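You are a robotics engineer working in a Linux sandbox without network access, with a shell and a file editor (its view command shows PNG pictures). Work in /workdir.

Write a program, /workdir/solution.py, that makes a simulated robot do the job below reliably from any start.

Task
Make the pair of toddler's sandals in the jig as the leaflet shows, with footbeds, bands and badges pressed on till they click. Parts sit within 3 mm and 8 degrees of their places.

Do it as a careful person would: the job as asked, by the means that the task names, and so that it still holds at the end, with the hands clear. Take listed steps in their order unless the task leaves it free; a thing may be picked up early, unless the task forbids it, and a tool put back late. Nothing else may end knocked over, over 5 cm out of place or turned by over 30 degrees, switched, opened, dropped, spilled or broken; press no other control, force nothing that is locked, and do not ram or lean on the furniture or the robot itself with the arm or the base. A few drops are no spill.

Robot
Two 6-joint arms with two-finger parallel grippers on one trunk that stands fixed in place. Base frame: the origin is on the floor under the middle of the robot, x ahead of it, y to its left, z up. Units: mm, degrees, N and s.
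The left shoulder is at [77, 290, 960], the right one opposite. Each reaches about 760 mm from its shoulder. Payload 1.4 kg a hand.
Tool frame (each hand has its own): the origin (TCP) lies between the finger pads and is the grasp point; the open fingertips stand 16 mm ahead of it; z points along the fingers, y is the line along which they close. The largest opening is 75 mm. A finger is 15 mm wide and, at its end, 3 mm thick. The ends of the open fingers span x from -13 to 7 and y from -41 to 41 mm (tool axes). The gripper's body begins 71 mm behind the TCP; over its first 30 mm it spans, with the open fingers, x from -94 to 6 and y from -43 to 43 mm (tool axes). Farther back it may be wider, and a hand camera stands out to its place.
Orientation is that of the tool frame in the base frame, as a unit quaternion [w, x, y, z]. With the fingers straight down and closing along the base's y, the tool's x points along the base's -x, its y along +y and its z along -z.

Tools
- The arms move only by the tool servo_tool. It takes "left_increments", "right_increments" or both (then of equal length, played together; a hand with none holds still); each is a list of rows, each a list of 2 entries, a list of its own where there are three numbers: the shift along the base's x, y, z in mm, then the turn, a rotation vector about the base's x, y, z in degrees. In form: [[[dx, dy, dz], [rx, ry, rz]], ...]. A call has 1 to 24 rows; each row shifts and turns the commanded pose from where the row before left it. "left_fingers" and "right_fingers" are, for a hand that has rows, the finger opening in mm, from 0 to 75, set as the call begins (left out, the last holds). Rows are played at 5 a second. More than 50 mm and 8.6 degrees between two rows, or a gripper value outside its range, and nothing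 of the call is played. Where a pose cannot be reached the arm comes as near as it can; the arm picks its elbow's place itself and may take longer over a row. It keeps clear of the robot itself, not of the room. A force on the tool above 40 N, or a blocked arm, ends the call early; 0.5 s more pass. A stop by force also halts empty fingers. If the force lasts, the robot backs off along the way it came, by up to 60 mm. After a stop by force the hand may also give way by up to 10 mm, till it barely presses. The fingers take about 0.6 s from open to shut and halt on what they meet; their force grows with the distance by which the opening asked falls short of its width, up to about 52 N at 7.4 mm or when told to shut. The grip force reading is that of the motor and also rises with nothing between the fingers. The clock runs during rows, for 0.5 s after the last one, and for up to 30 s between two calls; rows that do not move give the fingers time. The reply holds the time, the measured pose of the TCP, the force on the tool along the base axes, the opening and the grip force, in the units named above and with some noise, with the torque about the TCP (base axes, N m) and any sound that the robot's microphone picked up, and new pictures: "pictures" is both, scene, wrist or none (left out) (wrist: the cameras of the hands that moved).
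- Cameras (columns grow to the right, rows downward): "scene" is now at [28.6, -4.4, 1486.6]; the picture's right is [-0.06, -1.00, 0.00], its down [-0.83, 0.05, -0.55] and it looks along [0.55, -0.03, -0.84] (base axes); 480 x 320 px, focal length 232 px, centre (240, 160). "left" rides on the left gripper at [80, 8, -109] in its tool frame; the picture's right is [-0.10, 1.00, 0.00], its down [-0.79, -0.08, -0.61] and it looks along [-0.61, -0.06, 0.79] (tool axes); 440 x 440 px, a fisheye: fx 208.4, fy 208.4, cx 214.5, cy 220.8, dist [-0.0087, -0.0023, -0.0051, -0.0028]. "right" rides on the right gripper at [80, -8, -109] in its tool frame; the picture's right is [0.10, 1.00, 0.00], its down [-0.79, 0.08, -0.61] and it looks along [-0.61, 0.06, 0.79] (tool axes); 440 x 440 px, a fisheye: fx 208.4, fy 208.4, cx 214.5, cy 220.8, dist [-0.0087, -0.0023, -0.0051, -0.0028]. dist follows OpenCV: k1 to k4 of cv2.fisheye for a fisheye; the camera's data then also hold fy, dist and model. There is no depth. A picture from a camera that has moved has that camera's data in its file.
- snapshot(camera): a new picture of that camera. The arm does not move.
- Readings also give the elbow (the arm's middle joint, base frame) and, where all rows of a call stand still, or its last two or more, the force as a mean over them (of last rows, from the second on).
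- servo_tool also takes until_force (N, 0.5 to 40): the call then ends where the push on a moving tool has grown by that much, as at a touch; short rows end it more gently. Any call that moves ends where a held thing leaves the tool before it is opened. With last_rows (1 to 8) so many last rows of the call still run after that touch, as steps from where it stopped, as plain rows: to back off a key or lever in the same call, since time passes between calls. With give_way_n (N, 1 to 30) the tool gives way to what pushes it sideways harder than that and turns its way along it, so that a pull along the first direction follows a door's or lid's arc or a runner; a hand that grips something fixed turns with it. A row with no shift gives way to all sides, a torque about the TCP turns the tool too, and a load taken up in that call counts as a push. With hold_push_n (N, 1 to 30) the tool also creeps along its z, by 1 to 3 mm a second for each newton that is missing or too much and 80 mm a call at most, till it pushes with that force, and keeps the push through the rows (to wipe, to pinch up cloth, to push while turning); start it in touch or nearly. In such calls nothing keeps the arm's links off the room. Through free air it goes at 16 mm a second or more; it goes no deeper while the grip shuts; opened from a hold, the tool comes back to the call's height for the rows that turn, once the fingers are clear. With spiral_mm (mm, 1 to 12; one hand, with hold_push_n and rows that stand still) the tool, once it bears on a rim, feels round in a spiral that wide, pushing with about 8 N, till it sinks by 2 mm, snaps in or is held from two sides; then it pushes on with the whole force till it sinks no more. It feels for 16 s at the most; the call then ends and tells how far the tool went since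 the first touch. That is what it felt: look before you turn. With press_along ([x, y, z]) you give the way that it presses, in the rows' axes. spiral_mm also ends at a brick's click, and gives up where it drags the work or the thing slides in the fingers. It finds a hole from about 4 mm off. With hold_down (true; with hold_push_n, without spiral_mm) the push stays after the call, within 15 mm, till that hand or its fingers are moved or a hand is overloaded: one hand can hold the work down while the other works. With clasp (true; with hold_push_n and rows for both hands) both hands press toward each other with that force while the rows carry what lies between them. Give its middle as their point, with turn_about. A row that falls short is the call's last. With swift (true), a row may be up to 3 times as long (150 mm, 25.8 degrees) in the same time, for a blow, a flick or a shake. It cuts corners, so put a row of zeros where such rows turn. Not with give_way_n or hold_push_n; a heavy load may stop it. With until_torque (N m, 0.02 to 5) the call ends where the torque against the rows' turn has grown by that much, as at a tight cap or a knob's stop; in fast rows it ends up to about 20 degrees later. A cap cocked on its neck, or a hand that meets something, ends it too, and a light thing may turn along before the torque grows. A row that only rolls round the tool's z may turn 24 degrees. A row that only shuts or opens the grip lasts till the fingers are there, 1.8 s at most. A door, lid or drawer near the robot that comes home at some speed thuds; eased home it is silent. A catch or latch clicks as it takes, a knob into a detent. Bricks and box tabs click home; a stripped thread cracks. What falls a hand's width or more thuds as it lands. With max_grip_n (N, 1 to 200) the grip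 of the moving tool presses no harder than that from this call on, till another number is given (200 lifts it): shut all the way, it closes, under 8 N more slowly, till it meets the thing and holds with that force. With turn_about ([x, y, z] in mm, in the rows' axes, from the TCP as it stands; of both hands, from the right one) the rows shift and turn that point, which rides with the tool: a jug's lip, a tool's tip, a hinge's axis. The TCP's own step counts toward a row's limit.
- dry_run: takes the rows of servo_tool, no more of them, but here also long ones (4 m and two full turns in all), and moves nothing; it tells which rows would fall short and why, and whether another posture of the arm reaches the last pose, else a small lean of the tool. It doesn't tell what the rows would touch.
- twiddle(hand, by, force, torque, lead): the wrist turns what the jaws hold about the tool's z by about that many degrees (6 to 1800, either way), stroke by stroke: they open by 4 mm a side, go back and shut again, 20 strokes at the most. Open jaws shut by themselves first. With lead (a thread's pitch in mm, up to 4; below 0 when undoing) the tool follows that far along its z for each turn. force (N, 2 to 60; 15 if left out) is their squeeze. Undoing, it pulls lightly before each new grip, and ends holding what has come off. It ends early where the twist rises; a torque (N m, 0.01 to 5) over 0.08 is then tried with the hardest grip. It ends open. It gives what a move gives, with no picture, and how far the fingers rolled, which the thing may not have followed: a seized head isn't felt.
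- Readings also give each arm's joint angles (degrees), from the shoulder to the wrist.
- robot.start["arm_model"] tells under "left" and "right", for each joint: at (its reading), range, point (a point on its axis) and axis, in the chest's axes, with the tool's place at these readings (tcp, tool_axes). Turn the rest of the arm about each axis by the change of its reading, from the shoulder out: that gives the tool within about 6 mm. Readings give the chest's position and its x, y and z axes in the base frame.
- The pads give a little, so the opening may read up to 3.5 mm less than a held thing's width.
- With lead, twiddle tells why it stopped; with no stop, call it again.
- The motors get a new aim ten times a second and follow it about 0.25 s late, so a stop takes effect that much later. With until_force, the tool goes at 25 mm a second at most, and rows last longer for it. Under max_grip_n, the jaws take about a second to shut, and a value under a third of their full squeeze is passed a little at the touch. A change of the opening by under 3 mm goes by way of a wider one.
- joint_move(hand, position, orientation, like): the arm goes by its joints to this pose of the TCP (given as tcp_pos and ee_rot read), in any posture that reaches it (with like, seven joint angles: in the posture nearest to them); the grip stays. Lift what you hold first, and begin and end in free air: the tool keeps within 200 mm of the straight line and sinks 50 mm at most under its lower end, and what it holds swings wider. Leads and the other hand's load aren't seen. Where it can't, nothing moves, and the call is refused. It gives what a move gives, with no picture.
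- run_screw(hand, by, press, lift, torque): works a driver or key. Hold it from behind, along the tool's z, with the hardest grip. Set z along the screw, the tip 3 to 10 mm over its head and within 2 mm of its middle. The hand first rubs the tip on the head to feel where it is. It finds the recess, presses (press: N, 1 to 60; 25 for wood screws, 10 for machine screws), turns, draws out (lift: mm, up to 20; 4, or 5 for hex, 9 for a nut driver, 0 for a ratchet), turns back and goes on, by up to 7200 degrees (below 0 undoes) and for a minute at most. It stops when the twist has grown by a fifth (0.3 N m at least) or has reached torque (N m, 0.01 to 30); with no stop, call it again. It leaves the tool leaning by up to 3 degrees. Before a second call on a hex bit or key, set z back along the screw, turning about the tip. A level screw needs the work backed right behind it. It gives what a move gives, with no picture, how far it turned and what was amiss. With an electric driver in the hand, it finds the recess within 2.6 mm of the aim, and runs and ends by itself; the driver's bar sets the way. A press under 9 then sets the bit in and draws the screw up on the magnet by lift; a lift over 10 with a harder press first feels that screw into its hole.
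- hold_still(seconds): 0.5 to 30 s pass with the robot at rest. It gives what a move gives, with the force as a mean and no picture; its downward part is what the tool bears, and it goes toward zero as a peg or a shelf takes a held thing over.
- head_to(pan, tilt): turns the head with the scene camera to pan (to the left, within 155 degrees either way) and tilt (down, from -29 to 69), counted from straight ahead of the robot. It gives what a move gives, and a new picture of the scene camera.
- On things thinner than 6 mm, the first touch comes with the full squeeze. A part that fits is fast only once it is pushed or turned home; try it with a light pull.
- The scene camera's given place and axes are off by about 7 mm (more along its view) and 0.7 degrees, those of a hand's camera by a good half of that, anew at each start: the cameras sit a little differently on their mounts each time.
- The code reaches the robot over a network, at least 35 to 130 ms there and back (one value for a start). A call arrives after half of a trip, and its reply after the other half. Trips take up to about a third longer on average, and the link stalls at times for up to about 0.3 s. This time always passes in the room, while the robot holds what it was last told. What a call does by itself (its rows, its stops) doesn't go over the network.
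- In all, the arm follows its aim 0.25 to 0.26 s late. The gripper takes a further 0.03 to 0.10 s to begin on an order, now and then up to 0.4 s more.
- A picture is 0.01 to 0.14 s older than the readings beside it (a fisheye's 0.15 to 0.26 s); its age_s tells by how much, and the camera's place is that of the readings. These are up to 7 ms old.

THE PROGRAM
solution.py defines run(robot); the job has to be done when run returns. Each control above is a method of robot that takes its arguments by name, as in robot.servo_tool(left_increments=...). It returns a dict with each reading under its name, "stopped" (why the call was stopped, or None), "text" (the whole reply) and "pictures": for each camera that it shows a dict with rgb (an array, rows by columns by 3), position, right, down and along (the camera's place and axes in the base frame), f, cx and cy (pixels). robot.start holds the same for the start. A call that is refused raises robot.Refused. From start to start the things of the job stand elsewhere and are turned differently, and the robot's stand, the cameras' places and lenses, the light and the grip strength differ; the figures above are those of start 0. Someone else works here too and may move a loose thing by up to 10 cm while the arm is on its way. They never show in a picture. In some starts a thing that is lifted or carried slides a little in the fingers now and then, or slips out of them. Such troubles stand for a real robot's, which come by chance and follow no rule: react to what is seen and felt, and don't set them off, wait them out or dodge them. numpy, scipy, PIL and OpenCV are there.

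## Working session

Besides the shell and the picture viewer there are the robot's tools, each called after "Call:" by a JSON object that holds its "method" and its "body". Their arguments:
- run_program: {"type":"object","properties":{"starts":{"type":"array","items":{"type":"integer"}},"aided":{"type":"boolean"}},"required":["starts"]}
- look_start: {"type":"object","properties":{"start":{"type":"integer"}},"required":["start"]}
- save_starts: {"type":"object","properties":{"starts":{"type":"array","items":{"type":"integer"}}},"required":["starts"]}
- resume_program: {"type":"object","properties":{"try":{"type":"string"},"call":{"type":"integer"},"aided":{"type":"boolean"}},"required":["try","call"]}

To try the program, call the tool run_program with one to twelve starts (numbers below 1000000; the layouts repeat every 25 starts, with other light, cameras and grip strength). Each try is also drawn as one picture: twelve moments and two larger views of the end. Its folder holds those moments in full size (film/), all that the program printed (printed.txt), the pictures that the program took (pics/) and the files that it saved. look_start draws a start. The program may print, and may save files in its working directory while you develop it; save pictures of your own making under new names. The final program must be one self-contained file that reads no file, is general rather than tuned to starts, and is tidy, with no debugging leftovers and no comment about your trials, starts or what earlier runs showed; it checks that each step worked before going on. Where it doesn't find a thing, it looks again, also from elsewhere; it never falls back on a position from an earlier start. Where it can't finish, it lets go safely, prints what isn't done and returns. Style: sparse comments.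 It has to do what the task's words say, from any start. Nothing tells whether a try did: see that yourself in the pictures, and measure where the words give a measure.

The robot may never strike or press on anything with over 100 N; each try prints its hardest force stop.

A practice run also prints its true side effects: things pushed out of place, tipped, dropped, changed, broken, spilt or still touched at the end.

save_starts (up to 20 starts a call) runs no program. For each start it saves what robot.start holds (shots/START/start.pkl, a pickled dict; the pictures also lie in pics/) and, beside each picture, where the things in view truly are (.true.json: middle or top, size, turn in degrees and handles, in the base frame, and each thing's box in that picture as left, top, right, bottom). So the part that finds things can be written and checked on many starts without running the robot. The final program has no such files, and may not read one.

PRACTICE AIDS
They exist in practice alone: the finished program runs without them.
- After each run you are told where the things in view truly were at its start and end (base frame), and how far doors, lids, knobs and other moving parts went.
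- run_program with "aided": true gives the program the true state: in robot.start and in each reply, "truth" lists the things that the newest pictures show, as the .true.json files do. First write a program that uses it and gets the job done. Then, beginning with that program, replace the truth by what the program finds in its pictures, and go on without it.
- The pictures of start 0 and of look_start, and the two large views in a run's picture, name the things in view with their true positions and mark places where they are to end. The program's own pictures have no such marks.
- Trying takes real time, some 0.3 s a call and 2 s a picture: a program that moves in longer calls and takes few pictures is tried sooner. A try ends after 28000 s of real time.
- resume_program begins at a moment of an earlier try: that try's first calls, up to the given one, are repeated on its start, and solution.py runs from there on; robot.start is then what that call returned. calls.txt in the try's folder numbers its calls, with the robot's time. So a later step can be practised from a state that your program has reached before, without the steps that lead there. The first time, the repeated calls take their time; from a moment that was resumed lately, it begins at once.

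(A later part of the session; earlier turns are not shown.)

View /workdir/v/a.png

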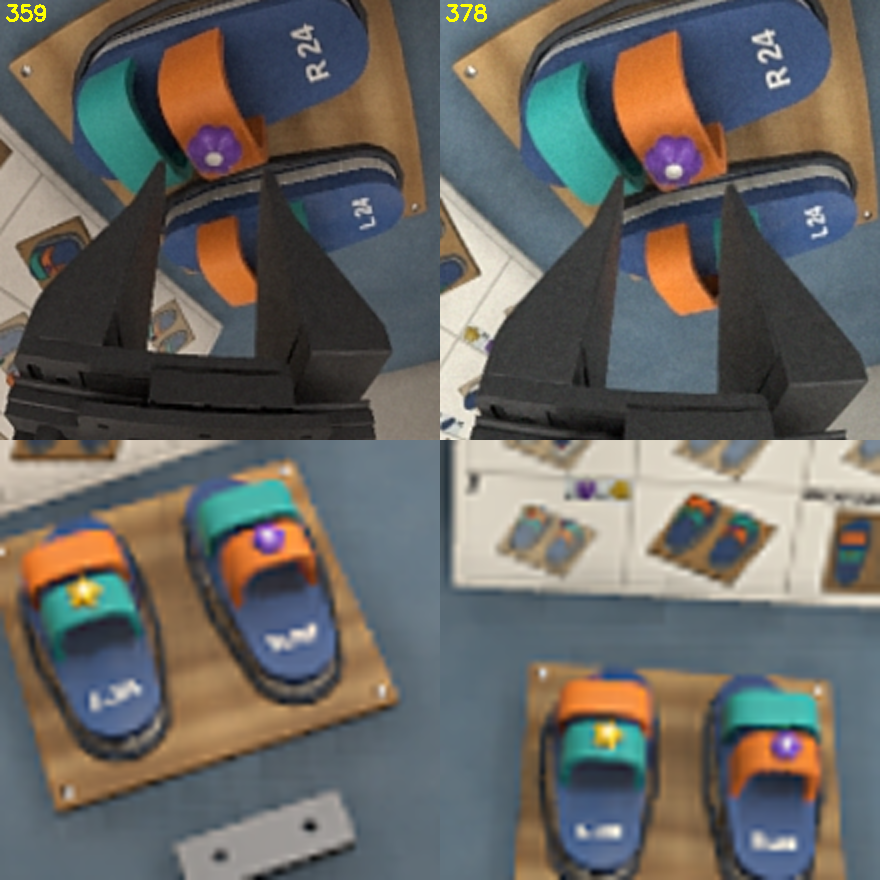

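```bash
cd /workdir; sed -n 1,620p solution.py
```

```text
"""Assemble a pair of toddler's sandals in the jig.

The world frame is fixed to the jig. One Kalman filter holds the errors of both
arms and the poses of all parts; it is fed with model edges found in the hand
cameras' pictures. Lengths are in mm, angles in degrees, poses are 4x4 matrices.
"""
import collections
import copy
import functools
import itertools

import cv2
import numpy as np
from scipy import ndimage
from scipy.optimize import linear_sum_assignment
from scipy.spatial import ConvexHull
from scipy.spatial.transform import Rotation

TABLE = 740.0
EYE = np.eye(4)
UP = np.array([0.0, 0.0, 1.0])


class Trouble(Exception):
    """A step did not work; the caller may try again."""


# ---------------------------------------------------------------- geometry

def pose(shift=(0, 0, 0), turn=(0, 0, 0)):
    T = np.eye(4)
    T[:3, :3] = cv2.Rodrigues(np.radians(np.array(turn, float)))[0]
    T[:3, 3] = shift
    return T


def at(x, y, z, yaw=0.0):
    return pose((x, y, z), (0, 0, yaw))


def from_axes(x, y, z, origin=(0, 0, 0)):
    u, _, v = np.linalg.svd(np.array([x, y, z], float).T)
    T = pose(origin)
    T[:3, :3] = u @ v
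    return T


def inv(T):
    M = np.eye(4)
    M[:3, :3] = T[:3, :3].T
    M[:3, 3] = -T[:3, 3] @ T[:3, :3]
    return M


def put(T, points):
    return np.asarray(points) @ T[:3, :3].T + T[:3, 3]


def nudge(T, step):
    """Shift by step[:3] and turn about the own origin by step[3:], in the parent's axes."""
    M = pose(turn=step[3:]) @ T
    M[:3, 3] = T[:3, 3] + step[:3]
    return M


def lifted(T, height):
    return at(0, 0, height) @ T


def gap(A, B):
    """The nudge that takes A to B."""
    turn = Rotation.from_matrix(B[:3, :3] @ A[:3, :3].T).as_rotvec()
    return np.r_[B[:3, 3] - A[:3, 3], np.degrees(turn)]


def size(v):
    return np.sqrt(np.sum(np.square(v), axis=-1))


def unit(v):
    return v / (size(v)[..., None] + 1e-12)


def dot(a, b):
    return np.sum(a * b, axis=-1)


def ramp(x, low, high):
    return np.clip((x - low) / (high - low), 0, 1)


def wrap(angle, period=360):
    return (angle + period / 2) % period - period / 2


def heading(T):
    return np.degrees(np.arctan2(T[1, 0], T[0, 0]))


def tilt_of(T):
    return np.degrees(np.arccos(np.clip(T[2, 2], -1, 1)))


def dragged(T, handle, centre, gyration, step):
    """Where a thing at T ends when a point of it is pulled a short way: it trails like a cart."""
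    point, lever = put(T, handle), put(T, handle) - put(T, centre)
    turn = np.degrees(np.cross(lever, step)[2] / (dot(lever[:2], lever[:2]) + gyration ** 2))
    return at(*(point + step), turn) @ pose(-point) @ T


def hand_pose(point, yaw, lean, roll=0.0):
    """Fingers down, camera behind; lean tips the fingers forward about their closing axis."""
    return at(*point, yaw) @ pose(turn=(0, -lean, 0)) @ pose(turn=(roll, 0, 0)) @ pose(turn=(0, 180, 0))


# ---------------------------------------------------------------- kinematics

JOINT_RANGE = np.array([[-148, 173], [-88, 118], [2, 175], [-88, 88], [2, 178], [-118, 118]])
LINK_MASS = np.array([1.4, 1.0, 0.45, 0.4, 0.8])
FLIP = pose(turn=(0, 180, 0))


def chain(q, side):
    """Frames of the six joints and of the tool; side is 1 (left) or -1 (right)."""
    links = (((60, 300 * side, 960), (0, 0, -side * q[0])), ((20, 0, 0), (0, q[1], 0)),
             ((0, 0, 264), (0, q[2] - 90, 0)), ((245, 0, 60), (0, q[3] - 90, 0)),
             ((0, 0, -74), (side * (q[4] - 90), 0, 0)), ((0, 0, 0), (0, 0, side * q[5])),
             ((-44, 0, -166.3), (0, 180, 0)))
    return list(itertools.accumulate((pose(*link) for link in links), np.matmul))


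def joints_for(T, side):
    """Joint angles for a tool pose, and the distance from shoulder to wrist (516 at most)."""
    w = put(T, (-44, 0, -166.3)) - (60, 300 * side, 960)
    azimuth = np.arctan2(w[1], w[0])
    M = at(0, 0, 0, -np.degrees(azimuth)) @ T @ FLIP
    tilt, pitch = np.arcsin(np.clip(-M[1, 2], -1, 1)), np.arctan2(M[0, 2], M[2, 2])
    out, up = np.hypot(w[0], w[1]) - 20 + 74 * np.sin(pitch), w[2] + 74 * np.cos(pitch)
    span, fore = np.hypot(out, up), np.hypot(245, 60)
    bend = np.arccos(np.clip((span ** 2 - 264 ** 2 - fore ** 2) / (2 * 264 * fore), -1, 1))
    q2 = np.arctan2(out, up) - np.arctan2(fore * np.sin(bend), 264 + fore * np.cos(bend))
    q3 = bend + np.arctan2(60, 245)
    q = [-side * azimuth, q2, q3, pitch - q2 - q3 + np.pi, side * tilt + np.pi / 2,
         side * np.arctan2(M[1, 0], M[1, 1])]
    return np.degrees(q), span


def joint_axes(frames, side):
    return np.array([sign * T[:3, k] for T, k, sign in zip(frames, (2, 1, 1, 1, 0, 2), (-side, 1, 1, 1, side, side))])


def weight_torques(q, side):
    frames = chain(q, side)
    p, axes = np.array([T[:3, 3] for T in frames]), joint_axes(frames, side)
    centres = np.vstack([(p[1:4] + p[2:5]) / 2, p[4], put(frames[6], (-40, 0, -100))])
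    return np.array([0.0] + [-0.00981 * LINK_MASS[j - 1:] @ np.cross(axes[j], centres[j - 1:] - p[j])[:, 2]
                             for j in range(1, 6)])


# ---------------------------------------------------------------- shapes

CONTOUR, CREASE, MARK = range(3)


def circle(x, y, radius, count=28):
    a = np.arange(count) * 2 * np.pi / count
    return np.c_[x + radius * np.cos(a), y + radius * np.sin(a)]


def box(x, y, length, width):
    return np.array([[-1, -1], [1, -1], [1, 1], [-1, 1]]) * (length / 2, width / 2) + (x, y)


def mirrored(outline, side):
    return outline if side > 0 else (outline * (1, -1))[::-1]


def outward(outline):
    along = unit(np.roll(outline, -1, axis=0) - outline)
    return np.c_[along[:, 1], -along[:, 0]]


def widened(outline, by):
    after = outward(outline)
    before = np.roll(after, 1, axis=0)
    return outline + by * (before + after) / (1 + dot(before, after))[:, None]


def spread(a, b, step):
    count = max(1, round(size(b - a) / step))
    return a + (b - a) * (np.arange(count)[:, None] + 0.5) / count


def edge_samples(a, b, face, other_face, role, step):
    """Rows of point, direction, the normals of the two faces that meet there, role and length."""
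    points = spread(a, b, step)
    rest = np.r_[unit(b - a), face, other_face, role, size(b - a) / len(points)]
    return np.c_[points, np.tile(rest, (len(points), 1))]


def ring_samples(outline, z, face, role, step):
    corners = np.c_[outline, np.full(len(outline), z)]
    return [edge_samples(a, b, face, np.r_[n, 0], role, step)
            for a, b, n in zip(corners, np.roll(corners, -1, axis=0), outward(outline))]


class Prism:
    """Counter-clockwise outlines (holes clockwise) drawn out from low to high along a frame's z."""

    def __init__(self, outlines, low, high, frame=EYE):
        self.outlines, self.frame = [np.array(o, float) for o in outlines], frame
        flat = np.vstack(self.outlines)
        self.low, self.high = np.r_[flat.min(axis=0), low], np.r_[flat.max(axis=0), high]
        self.corners = put(frame, [(*p, z) for p in flat for z in (low, high)])
        self.scale = min(4, 1200 / np.ptp(flat, axis=0).max())
        self.grid = np.zeros(np.int32((self.high - self.low)[1::-1] * self.scale + 2), np.uint8)
        cv2.fillPoly(self.grid, [np.int32((o - self.low[:2]) * self.scale * 16) for o in self.outlines], 1, shift=4)

    def samples(self, step, top_only=False):
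        rows = []
        for outline in self.outlines:
            rows += ring_samples(outline, self.high[2], UP, CREASE if top_only else CONTOUR, step)
            if not top_only:
                rows += ring_samples(outline, self.low[2], -UP, CONTOUR, step)
                normals = np.c_[outward(outline), np.zeros(len(outline))]
                rows += [edge_samples(np.r_[p, self.low[2]], np.r_[p, self.high[2]], a, b, CONTOUR, step)
                         for p, a, b in zip(outline, np.roll(normals, 1, axis=0), normals)]
        rows = np.vstack(rows)
        rows[:, :12] = (rows[:, :12].reshape(-1, 4, 3) @ self.frame[:3, :3].T).reshape(-1, 12)
        rows[:, :3] += self.frame[:3, 3]
        return rows

    def blocks(self, T, eye, rays, limit):
        """Which of the stretches eye + rays * (0..limit) pass through the prism of a thing at T."""
        M = inv(T @ self.frame)
        start, rays = put(M, eye), rays @ M[:3, :3].T + 1e-9
        a, b = (self.low - start) / rays, (self.high - start) / rays
        enter = np.maximum(np.minimum(a, b).max(axis=1), 0)
        leave = np.minimum(np.maximum(a, b).min(axis=1), limit)
        hit = enter < leave
        t = np.linspace(enter[hit], leave[hit], 20)[..., None]
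        cell = np.int32((start[:2] + t * rays[hit, :2] - self.low[:2]) * self.scale + 0.5)
        hit[hit] = self.grid[cell[..., 1], cell[..., 0]].any(axis=0)
        return hit


class Shape:
    """A solid made of prisms. Its origin is at its bottom, and its x points to the toes once assembled.

    It looks the same after a turn by period. floor is how high its holder keeps it over the bench,
    and rests are the tilts at which it can come to lie when it falls.
    """

    def __init__(self, colour, prisms, period=360, step=1.5, marks=(), top_only=False, floor=0.0, rests=()):
        self.colour, self.prisms, self.period, self.floor, self.rests = colour, prisms, period, floor, rests
        self.corners = np.vstack([p.corners for p in prisms])
        low, high = self.corners.min(axis=0), self.corners.max(axis=0)
        self.middle, self.height = (low + high) / 2, high[2]
        self.radius = size(self.corners - self.middle).max()
        self.small = self.radius < 30
        self.planes = np.unique(ConvexHull(self.corners).equations.round(3), axis=0)
        rows = [p.samples(step, top_only) for p in prisms]
        for mark in marks:
            rows += ring_samples(mark[::-1], self.height, UP, MARK, 1.5)
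        self.samples = np.vstack(rows)

    def blocks(self, T, eye, rays, limit=np.inf):
        return np.any([p.blocks(T, eye, rays, limit) for p in self.prisms], axis=0)

    def distance(self, T, points):
        """Roughly how far the nearest of the points is from the hull."""
        return (put(inv(T), points) @ self.planes[:, :3].T + self.planes[:, 3]).max(axis=1).min()

    def twins(self):
        """The turns that leave the shape as it is."""
        return [at(0, 0, 0, yaw) for yaw in range(0, 360, self.period or 15)]


PLATE_HEIGHT, RIM_HEIGHT, SOLE_HEIGHT, BED_HEIGHT, POCKET, TAB = 12.0, 5.7, 18.0, 14.0, 7.0, 11.0
SEAT_X, SEAT_Y = 7.3, 62.1
MODULE_X, SQUEAKER_X, CUSHION_X, LOW_X, HIGH_X = 29.8, -16.1, -62.0, 27.9, -16.1
FOOT = cv2.convexHull(np.float32(np.vstack(
    [circle(-65, 0, 28.05, 48), circle(27.9, 0.2, 38.8, 60), circle(54.6, -10.85, 25.15, 44)])))[:, 0].astype(float)
RIM = np.array([(-93.9, 0), (-91.3, -11.8), (-84.5, -21.3), (-74.8, -27.2), (-9, -39.95), (40.6, -39.85),
                (63.9, -35.1), (73.3, -29.2), (78.8, -21), (80.8, -11.5), (79.2, -1.3), (66.4, 18.2), (57.4, 27.6),
                (46.4, 35.4), (40.2, 37.9), (28.4, 40.1), (-8.6, 40.1), (-74.8, 27.1), (-84.5, 21.2), (-91.3, 11.7)])
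POCKETS = [box(MODULE_X, 0, 23.5, 31.4), circle(SQUEAKER_X, 0, 8.65), circle(CUSHION_X, 0, 13.7)]
SLOTS = [box(x, side * y, 21, 4.8) for x, y in ((LOW_X, 30.95), (HIGH_X, 26.5)) for side in (1, -1)]
ACROSS = from_axes((0, 1, 0), (0, 0, 1), (1, 0, 0))
LENGTHWISE = from_axes((0, 0, 1), (1, 0, 0), (0, 1, 0))


def rounded(outline, height, bevel):
    return [Prism([outline], bevel, height - bevel), Prism([widened(outline, -bevel)], 0, height)]


def foot_shape(colour, height, marks, side):
    return Shape(colour, [Prism([mirrored(FOOT, side)], 0, height)], step=3, marks=marks, top_only=True)


def band_shape(colour, span, height, rise, marks=()):
    def arch(half, top):
        a = np.linspace(0, 1, 12) ** 1.6 * np.pi / 2
        a = np.r_[a / 2, np.pi / 2 - a[-2::-1] / 2][::2]
        quarter = np.c_[half * np.abs(np.cos(a)) ** 0.615, height - rise + (rise - height + top) * np.sin(a) ** 0.615]
        return np.vstack([(half, TAB), quarter, (quarter * (-1, 1))[-2::-1], (-half, TAB)])
    profile = np.vstack([arch(span / 2, height), arch(span / 2 - 6, height - 5.3)[::-1]])
    tabs = [Prism([box(0, side * (span / 2 - 3.5), 20, 4)], 0, TAB) for side in (1, -1)]
    return Shape(colour, [Prism([profile], -14, 14, ACROSS)] + tabs, period=180, marks=marks, rests=(90, 180))


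def badge_shape(colour, lobes, notch):
    a = np.arange(6 * lobes) * np.pi / 3 / lobes
    reach = notch + (11 - notch) * np.abs(np.cos(a * lobes / 2)) ** (lobes < 6 and 1.5 or 0.8)
    outline = np.c_[np.sin(a), -np.cos(a)] * reach[:, None]
    layers = [Prism([outline * scale], low, high) for scale, low, high in ((0.85, 6, 8.5), (1, 8.5, 12.5), (0.8, 12.5, 15))]
    return Shape(colour, layers + [Prism([circle(0, 0, 3.5, 12)], 0, 6)], 360 // lobes, 1, floor=11, rests=(44, 180))


def rim_shape(side):
    return Shape('rim', [Prism([mirrored(widened(RIM, 6.25), side), mirrored(RIM, side)[::-1]], 0, RIM_HEIGHT)], step=3)


def gripper_shape(width):
    back = np.array([(0, 17), (2.5, 16), (7, -2), (9.5, -20), (19, -38), (27, -48), (27, -60), (0, -60)])[::-1]
    blade = [(17, -6.5), (0, -20.5), (-27, -45), (-60, -80), (-60, 7), (17, 7)][::-1]
    prisms = [Prism([box(-40, 0, 108, 130)], -200, -48)]
    for side in (1, -1):
        prisms.append(Prism([mirrored((back + (width / 2, 0))[:, ::-1], side)[::-1, ::-1]], 2, 7.5, ACROSS))
        prisms.append(Prism([blade], side * (width / 2 + 1.5) - 1, side * (width / 2 + 1.5) + 1, LENGTHWISE))
    return prisms


def lattice(*spans):
    return np.array(list(itertools.product(*(np.linspace(*span) for span in spans))))


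@functools.cache
def hand_points(width):
    """Points on the fingers, the gripper's body, the wrist and the camera, in the tool's frame."""
    rows = ((16.5, -9, 3), (8, -14, 5), (-2, -23, 7), (-14, -34, 9), (-26, -46, 13), (-38, -60, 19), (-50, -85, 27))
    finger = np.array([(x, width / 2 + y, z) for z, far, thick in rows for x, y in
                       [(x, 0) for x in np.linspace(far, 7, 5)] + [(7, thick), (0, thick), (far, 3)]])
    return np.vstack([finger, finger * (1, -1, 1), lattice((-94, 6, 6), (-45, 45, 5), (-100, -65, 2)),
                      lattice((-80, -8, 3), (-38, 38, 3), (-200, -130, 3)), lattice((66, 96, 3), (-24, 24, 4), (-124, -96, 3)),
                      lattice((20, 50, 3), (-8, 8, 2), (-125, -110, 2))])


PLATE = Shape('wood', [Prism([box(0, 0, 216.7, 239.9)], 0.6, PLATE_HEIGHT - 0.6)], period=180, step=4)
NEXT_JOB = Shape('grey', [Prism([[(-190, -512), (-190, -900), (330, -900), (330, -680), (88, -524)]], 0, 30)], step=50)
BEYOND = Prism([[(-243, 512), (900, 512), (900, 1500), (-1200, 1500), (-1200, -1200), (-243, -1200)]], -1, 0)
HOLDER = Shape('grey', [Prism([box(0, 0, 31, 102)], 0, 16.5)])
LEAFLET = Shape('white', [Prism([[(0, -97), (265, 38), (265, 45), (0, 97)]], -210, 210, LENGTHWISE)], step=50)
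MODULE = Shape('green', [Prism([box(0, 0, 21.6, 29.6)], 0.3, 15.7)], period=180, step=1, rests=(90,))
SQUEAKER = Shape('yellow', rounded(circle(0, 0, 7.75), 16, 1.2), period=0, step=1, rests=(90,))
CUSHION = Shape('red', rounded(circle(0, 0, 12.7, 36), 16, 1.6), period=0, step=1, rests=(90,))

PINCH = np.array([-2.5, 0, 11.5])
TIP = 16.5
TIP_CORNERS = np.array([(-6, 0, 16.5), (4.5, 0, 16.5), (6.8, 0, 15.4)])
# The outline of a finger as its camera sees it, from the pad's far edge round the tip to its back.
FINGER = np.array([(-43.9, 1.98, -27), (-19.7, 0.37, 0), (-5.85, 0.41, 16.43), (4.38, 0.4, 16.27),
                   (6.55, 2.33, 15.31), (4.4, 6.74, -2), (7.34, 9.17, -20), (5.78, 18.71, -38)])
MOUNT = {1: from_axes((-0.0974, 0.9952, 0.0002), (-0.7871, -0.0769, -0.6121), (-0.6091, -0.0598, 0.7908),
                      (80.11, 7.82, -108.79)),
         -1: from_axes((0.097, 0.9953, 0.0001), (-0.7871, 0.0768, -0.612), (-0.6092, 0.0593, 0.7908),
                       (80.07, -7.85, -110.04))}


# ---------------------------------------------------------------- pictures

# hue, its half width, least and greatest saturation
COLOURS = {'teal': (150, 13, 0.13, 1), 'green': (106, 22, 0.07, 1), 'blue': (197, 12.5, 0.1, 1),
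           'purple': (238, 24, 0.09, 1), 'red': (-36, 16, 0.14, 1), 'orange': (-8, 10, 0.25, 1),
           'yellow': (23, 11, 0.15, 1), 'wood': (3, 14, 0.09, 0.42), 'table': (178, 22, 0.03, 0.22)}


def sample(image, pixels):
    grid = np.float32(pixels).reshape(-1, pixels.shape[-2], 2)
    values = cv2.remap(image, grid[..., 0], grid[..., 1], cv2.INTER_LINEAR)
    return values.reshape(pixels.shape[:-1] + image.shape[2:])


class View:
    """A picture with its lens, its colours balanced on a known grey."""

    def __init__(self, picture, grey):
        self.focal = np.array([picture['f'], picture.get('fy', picture['f'])])
        self.centre = np.array([picture['cx'], picture['cy']])
        self.dist = picture.get('dist')
        self.T = from_axes(picture['right'], picture['down'], picture['along'], picture['position'])
        self.image = cv2.GaussianBlur(np.float32(picture['rgb'] * grey.mean() / grey), (0, 0), 0.6)
        r, g, b = cv2.GaussianBlur(self.image, (0, 0), 0.6).transpose(2, 0, 1)
        warm, green = (r - b) / (r + g + b + 15), (2 * g - r - b) / (r + g + b + 15) / 1.73
        self.hue, self.saturation = np.degrees(np.arctan2(green, warm)), np.hypot(warm, green)
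        self.light = self.image[..., 1]
        self.glare = ramp(cv2.GaussianBlur(np.float32(picture['rgb'][..., 0]), (0, 0), 0.8), 235, 253)
        self.maps = {}
        table = self.light[self.like('table') > 0.9]
        self.level = np.percentile(table, 65) if len(table) > 2000 else 105.0

    def like(self, colour):
        """How much each pixel looks like a colour, from 0 to 1."""
        if colour not in self.maps:
            if colour == 'white':
                like = ramp(self.image.min(axis=2), min(self.level, 200), min(1.35 * self.level, 232))
                like *= ramp(self.saturation, 0.1, 0.06)
            elif colour == 'rim':
                like = ramp(self.image[..., 0] / self.level, 1.5, 1.0) * ramp(self.saturation, 0.16, 0.09)
            elif colour == 'dark':
                like = ramp(self.image.max(axis=2) / self.level, 1.15, 0.85) * ramp(self.saturation, 0.11, 0.05)
            else:
                hue, width, low, high = COLOURS[colour]
                # Where the red channel clips, a colour is paler and more yellow.
                spill = 6 * self.glare * (colour == 'orange')
                hue, width, low = hue + 7 * self.glare + spill, width + spill, low * (1 - 0.32 * self.glare)
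                like = (ramp(np.abs(wrap(self.hue - hue)), width + 3, width - 3) * ramp(self.light, 8, 20)
                        * ramp(self.saturation, 0.75 * low, 1.25 * low) * ramp(self.saturation, 1.1 * high, 0.9 * high))
            self.maps[colour] = np.float32(like)
        return self.maps[colour]

    def stretch(self, angle):
        return 1 + angle ** 2 * np.polyval(self.dist[::-1], np.minimum(angle, 1.4) ** 2)

    def project(self, points):
        X = put(inv(self.T), points)
        off = size(X[..., :2]) + 1e-9
        angle = np.arctan2(off, X[..., 2])
        return X[..., :2] * (angle * self.stretch(angle) / off)[..., None] * self.focal + self.centre

    def rays(self, pixels):
        m = (np.asarray(pixels, float) - self.centre) / self.focal
        if self.dist is None:
            return unit(np.concatenate([m, np.ones_like(m[..., :1])], axis=-1)) @ self.T[:3, :3].T
        angle = size(m)
        for _ in range(5):
            angle = size(m) / self.stretch(angle)
        X = np.concatenate([unit(m) * np.sin(angle)[..., None], np.cos(angle)[..., None]], axis=-1)
        return X @ self.T[:3, :3].T

    def on_level(self, pixels, z):
        rays = self.rays(pixels)
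        return self.T[:3, 3] + rays * ((z - self.T[2, 3]) / np.minimum(rays[..., 2], -1e-3))[..., None]

    def shows(self, pixels, margin=8):
        inside = np.all((pixels > margin) & (pixels < np.array(self.light.shape[::-1]) - 1 - margin), axis=-1)
        return inside if self.dist is None else inside & (size(pixels - self.centre) < 226 - margin)

    def blobs(self, colour, ignore=()):
        mask = cv2.morphologyEx(np.uint8(self.like(colour) > 0.5), cv2.MORPH_CLOSE, np.ones((3, 3)))
        if colour == 'orange':
            # A sheen bleaches a stripe across a band.
            mask |= cv2.morphologyEx(mask, cv2.MORPH_CLOSE, np.ones((13, 13))) & (np.abs(self.hue) < 25) & (self.light > self.level)
        mask[mask > 0] = ~hidden(self.T[:3, 3], self.rays(np.argwhere(mask)[:, ::-1]), np.inf, ignore)
        count, labels, stats, _ = cv2.connectedComponentsWithStats(mask)
        for k in range(1, count):
            if stats[k, cv2.CC_STAT_AREA] >= 12:
                blob = np.uint8(labels == k)
                if colour in ('green', 'red'):
                    cv2.fillConvexPoly(blob, cv2.convexHull(cv2.findNonZero(blob)), 1)
                yield blob > 0 if colour in ('teal', 'orange') else ndimage.binary_fill_holes(blob)

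    def normals(self, points, directions, outward_hint):
        pixels = self.project(points)
        along = unit(self.project(points + 0.05 * directions) - pixels)
        normals = np.c_[-along[:, 1], along[:, 0]]
        return pixels, normals * np.sign(dot(normals, self.project(points + 0.05 * outward_hint) - pixels))[:, None]

    def seek_edges(self, pixels, normals, reach, colour, by_shade):
        """Along each normal, the nearest clear step from the colour to another (or from light to dark)."""
        t = np.arange(-reach - 3, reach + 3.01, 0.5)
        line = pixels[:, None] + normals[:, None] * t[:, None]
        side = np.c_[-normals[:, 1], normals[:, 0]][:, None]
        rgb = sum(sample(self.image, line + k * side) for k in (-1, 0, 1)) / 3
        like, table = (sum(sample(self.like(c), line + k * side) for k in (-1, 0, 1)) / 3 for c in (colour, 'table'))
        step = size(rgb[:, 8:-4] - rgb[:, 4:-8])
        inner, outer = rgb[:, 2:-10, 1], rgb[:, 10:-2, 1]
        shade = ramp((inner - outer) / (inner + 5), 0, 0.16)
        fits = np.where(by_shade[:, None], shade * like[:, 1:-11], like[:, 1:-11] - like[:, 11:-1])
        if colour == 'wood':
            fits *= table[:, 12:]
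        elif colour not in ('rim', 'dark'):
            # Shadow and gloss take a face's colour away; there any clear edge will do.
            plain = ramp(step / (np.minimum(inner, outer) + 15), 0.08, 0.16) * (1 - like[:, 11:-1])
            fits = np.maximum(fits, 0.36 * np.where(by_shade[:, None], shade, plain) * (1 - table[:, 1:-11] * table[:, 11:-1]))
        peak = np.zeros(step.shape, bool)
        peak[:, 1:-1] = (step[:, 1:-1] >= step[:, :-2]) & (step[:, 1:-1] > step[:, 2:])
        score = np.where(peak & (fits > 0.3), fits * np.sqrt(step) * np.exp(-0.5 * (t[6:-6] / reach) ** 2), 0)
        rows, best = np.arange(len(pixels)), np.clip(score.argmax(axis=1), 1, step.shape[1] - 2)
        a, b, c = (step[rows, best + k] for k in (-1, 0, 1))
        return t[6:-6][best] + 0.25 * (a - c) / np.minimum(a - 2 * b + c, -1e-6), score[rows, best] > 0


def hidden(eye, rays, limit, solids):
    mask = np.zeros(len(rays), bool)
    for solid, T in solids:
        mask |= solid.blocks(T, eye, rays, limit)
    return mask


def visible_edges(view, shape, T, solids):
    """Edge samples of a shape at T that the view shows clear of the other solids."""
    eye, rows = put(inv(T), view.T[:3, 3]), shape.samples
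    rays = rows[:, :3] - eye
    top, wall = dot(rows[:, 6:9], rays) < 0, dot(rows[:, 9:12], rays) < 0
    wall_pixels = -dot(rows[:, 9:12], rays) * shape.height * view.focal[0] / dot(rays, rays)
    inner = top & ((rows[:, 12] == MARK) | ((rows[:, 12] == CREASE) & (wall_pixels > 4)))
    keep = inner | ((top != wall) & (rows[:, 12] != MARK))
    if shape.small:
        # A top face that is seen edge-on mirrors what lies behind it.
        keep &= (rows[:, 8] < 0.99) | (np.abs(unit(rays)[:, 2]) > 0.22)
    rows, rays, inner = rows[keep], rays[keep], inner[keep]
    out = unit(np.cross(rows[:, 3:6], rays))
    out *= np.sign(dot(out, rows[:, 9:12] + rows[:, 6:9] * ~inner[:, None]))[:, None]
    R, eye = T[:3, :3].T, view.T[:3, 3]
    points, rays, out, directions = put(T, rows[:, :3]), rays @ R, out @ R, rows[:, 3:6] @ R
    pixel = size(rays) / view.focal[0]
    aside = out * pixel[:, None]
    keep = view.shows(view.project(points)) & (size(rays) < np.where((rows[:, 12] == MARK) | (shape.colour == 'rim'), 230, 520))
    keep &= inner | ~(shape.blocks(T, eye, rays + 1.2 * aside) | shape.blocks(T, eye, rays + 3 * aside))
    for k in (-3, 3):
        keep[keep] = ~hidden(eye, (rays + k * aside)[keep], 0.97, solids)
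    length = rows[:, 13] * size(np.cross(directions, unit(rays))) / pixel
    weight = np.minimum(length / 2.5, 1) * np.where(rows[:, 12] == MARK, 0.3, 1)
    return rows[keep, :3], rows[keep, 3:6], out[keep] @ R.T, inner[keep], weight[keep]


def finger_edges(width):
    rows = []
    for a, b in zip(FINGER, FINGER[1:]):
        for side in (1, -1):
            ends = (np.array([a, b]) + (0, width / 2, 0)) * (1, side, 1)
            middle = np.array([0, side * (width / 2 + 5), -22])
            rows += [np.r_[p, unit(ends[1] - ends[0]), unit(p - middle)] for p in spread(*ends, 2.5)]
    rows = np.array(rows)
    return rows[:, :3], rows[:, 3:6], rows[:, 6:], np.zeros(len(rows), bool), np.ones(len(rows))


def climb(score, start, moves, steps):
    """Pattern search for the highest score."""
    best, p = score(start), start
    for step in steps:
        for move in np.vstack([np.diag(moves), -np.diag(moves)]) * step:
            trial = score(p + move)
            if trial > best:
                best, p = trial, p + move
    return best, p


def overlap(a, b):
    return (a & b).sum() / max((a | b).sum(), 1)


class Silhouette:
    """A colour blob on a coarse grid, less what the hand hides, and how far each ray gets among the things."""

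    def __init__(self, view, blob, hand, things=()):
        x, y, w, h = cv2.boundingRect(np.uint8(blob))
        pad, stride = max(w, h) // 2 + 4, max(1, max(w, h) // 26)
        grid = np.mgrid[x - pad:x + w + pad:stride, y - pad:y + h + pad:stride].reshape(2, -1).T
        grid, self.eye = grid[view.shows(grid, 2)], view.T[:3, 3]
        self.view, self.tone = view, np.median(view.image[blob].max(axis=1))
        self.grid = grid[~hidden(self.eye, view.rays(grid), np.inf, hand)]
        self.rays, self.seen = view.rays(self.grid), blob[self.grid[:, 1], self.grid[:, 0]]
        self.depth = np.full(len(self.rays), 2048.0)
        for step in 2.0 ** np.arange(10, -2, -1):
            self.depth -= step * hidden(self.eye, self.rays, self.depth - step, things)

    def cover(self, shape, T):
        return shape.blocks(T, self.eye, self.rays, self.depth)

    def spotted(self, T):
        """How well the white middle or else the black peg of a badge at T shows."""
        top = put(inv(T), self.eye)[2] > 10
        points = put(T, np.c_[circle(0, 0, 2, 8), np.full(8, 15.5 if top else 1.5)])
        rgb = sample(self.view.image, self.view.project(points)) / self.tone
        return np.mean(ramp(rgb.min(axis=1), 0.55, 0.95) if top else ramp(rgb.max(axis=1), 0.65, 0.4))

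    def line(self, mask):
        return self.eye, unit(self.rays[mask].mean(axis=0))


def match_blob(view, blob, shape, floor, solids, yaws=None):
    """Best overlap of a colour blob with a shape that stands on a level, and the pose that gives it."""
    look, level = Silhouette(view, blob, solids), floor + shape.middle[2] - shape.corners[:, 2].min()
    if look.seen.sum() < 8:
        return 0.0, EYE

    def placed(p):
        return at(p[0], p[1], level, p[2]) @ pose(-shape.middle)

    def centre(mask):
        return view.on_level(look.grid[mask].mean(axis=0), level)[:2]

    def score(p):
        return overlap(look.cover(shape, placed(p)), look.seen)

    guesses = [np.r_[centre(look.seen), yaw] for yaw in yaws or range(0, shape.period or 1, 15)]
    for p in guesses * 2:
        mask = look.cover(shape, placed(p))
        if mask.any():
            p[:2] += centre(look.seen) - centre(mask)
    moves = (shape.radius / 80 + 0.2, shape.radius / 80 + 0.2, bool(shape.period))
    best, p = max((climb(score, p, moves, (4, 4, 4, 2, 2, 1, 1)) for p in sorted(guesses, key=score)[-2:]),
                  key=lambda item: item[0])
    return best, placed(p)


def meeting(lines):
    """Where lines of sight meet; for a single one, a little above the bench."""
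    A = np.diag([0, 0, 0.004])
    b = A @ (0, 0, TABLE + 20)
    for eye, ray in lines:
        off_ray = np.eye(3) - np.outer(ray, ray)
        A, b = A + off_ray, b + off_ray @ eye
    return np.linalg.solve(A, b)


def match_views(looks, shape, tilts, floor, resting):
    """Best overlap of silhouettes from several sides with a shape, and the pose that gives it.
```

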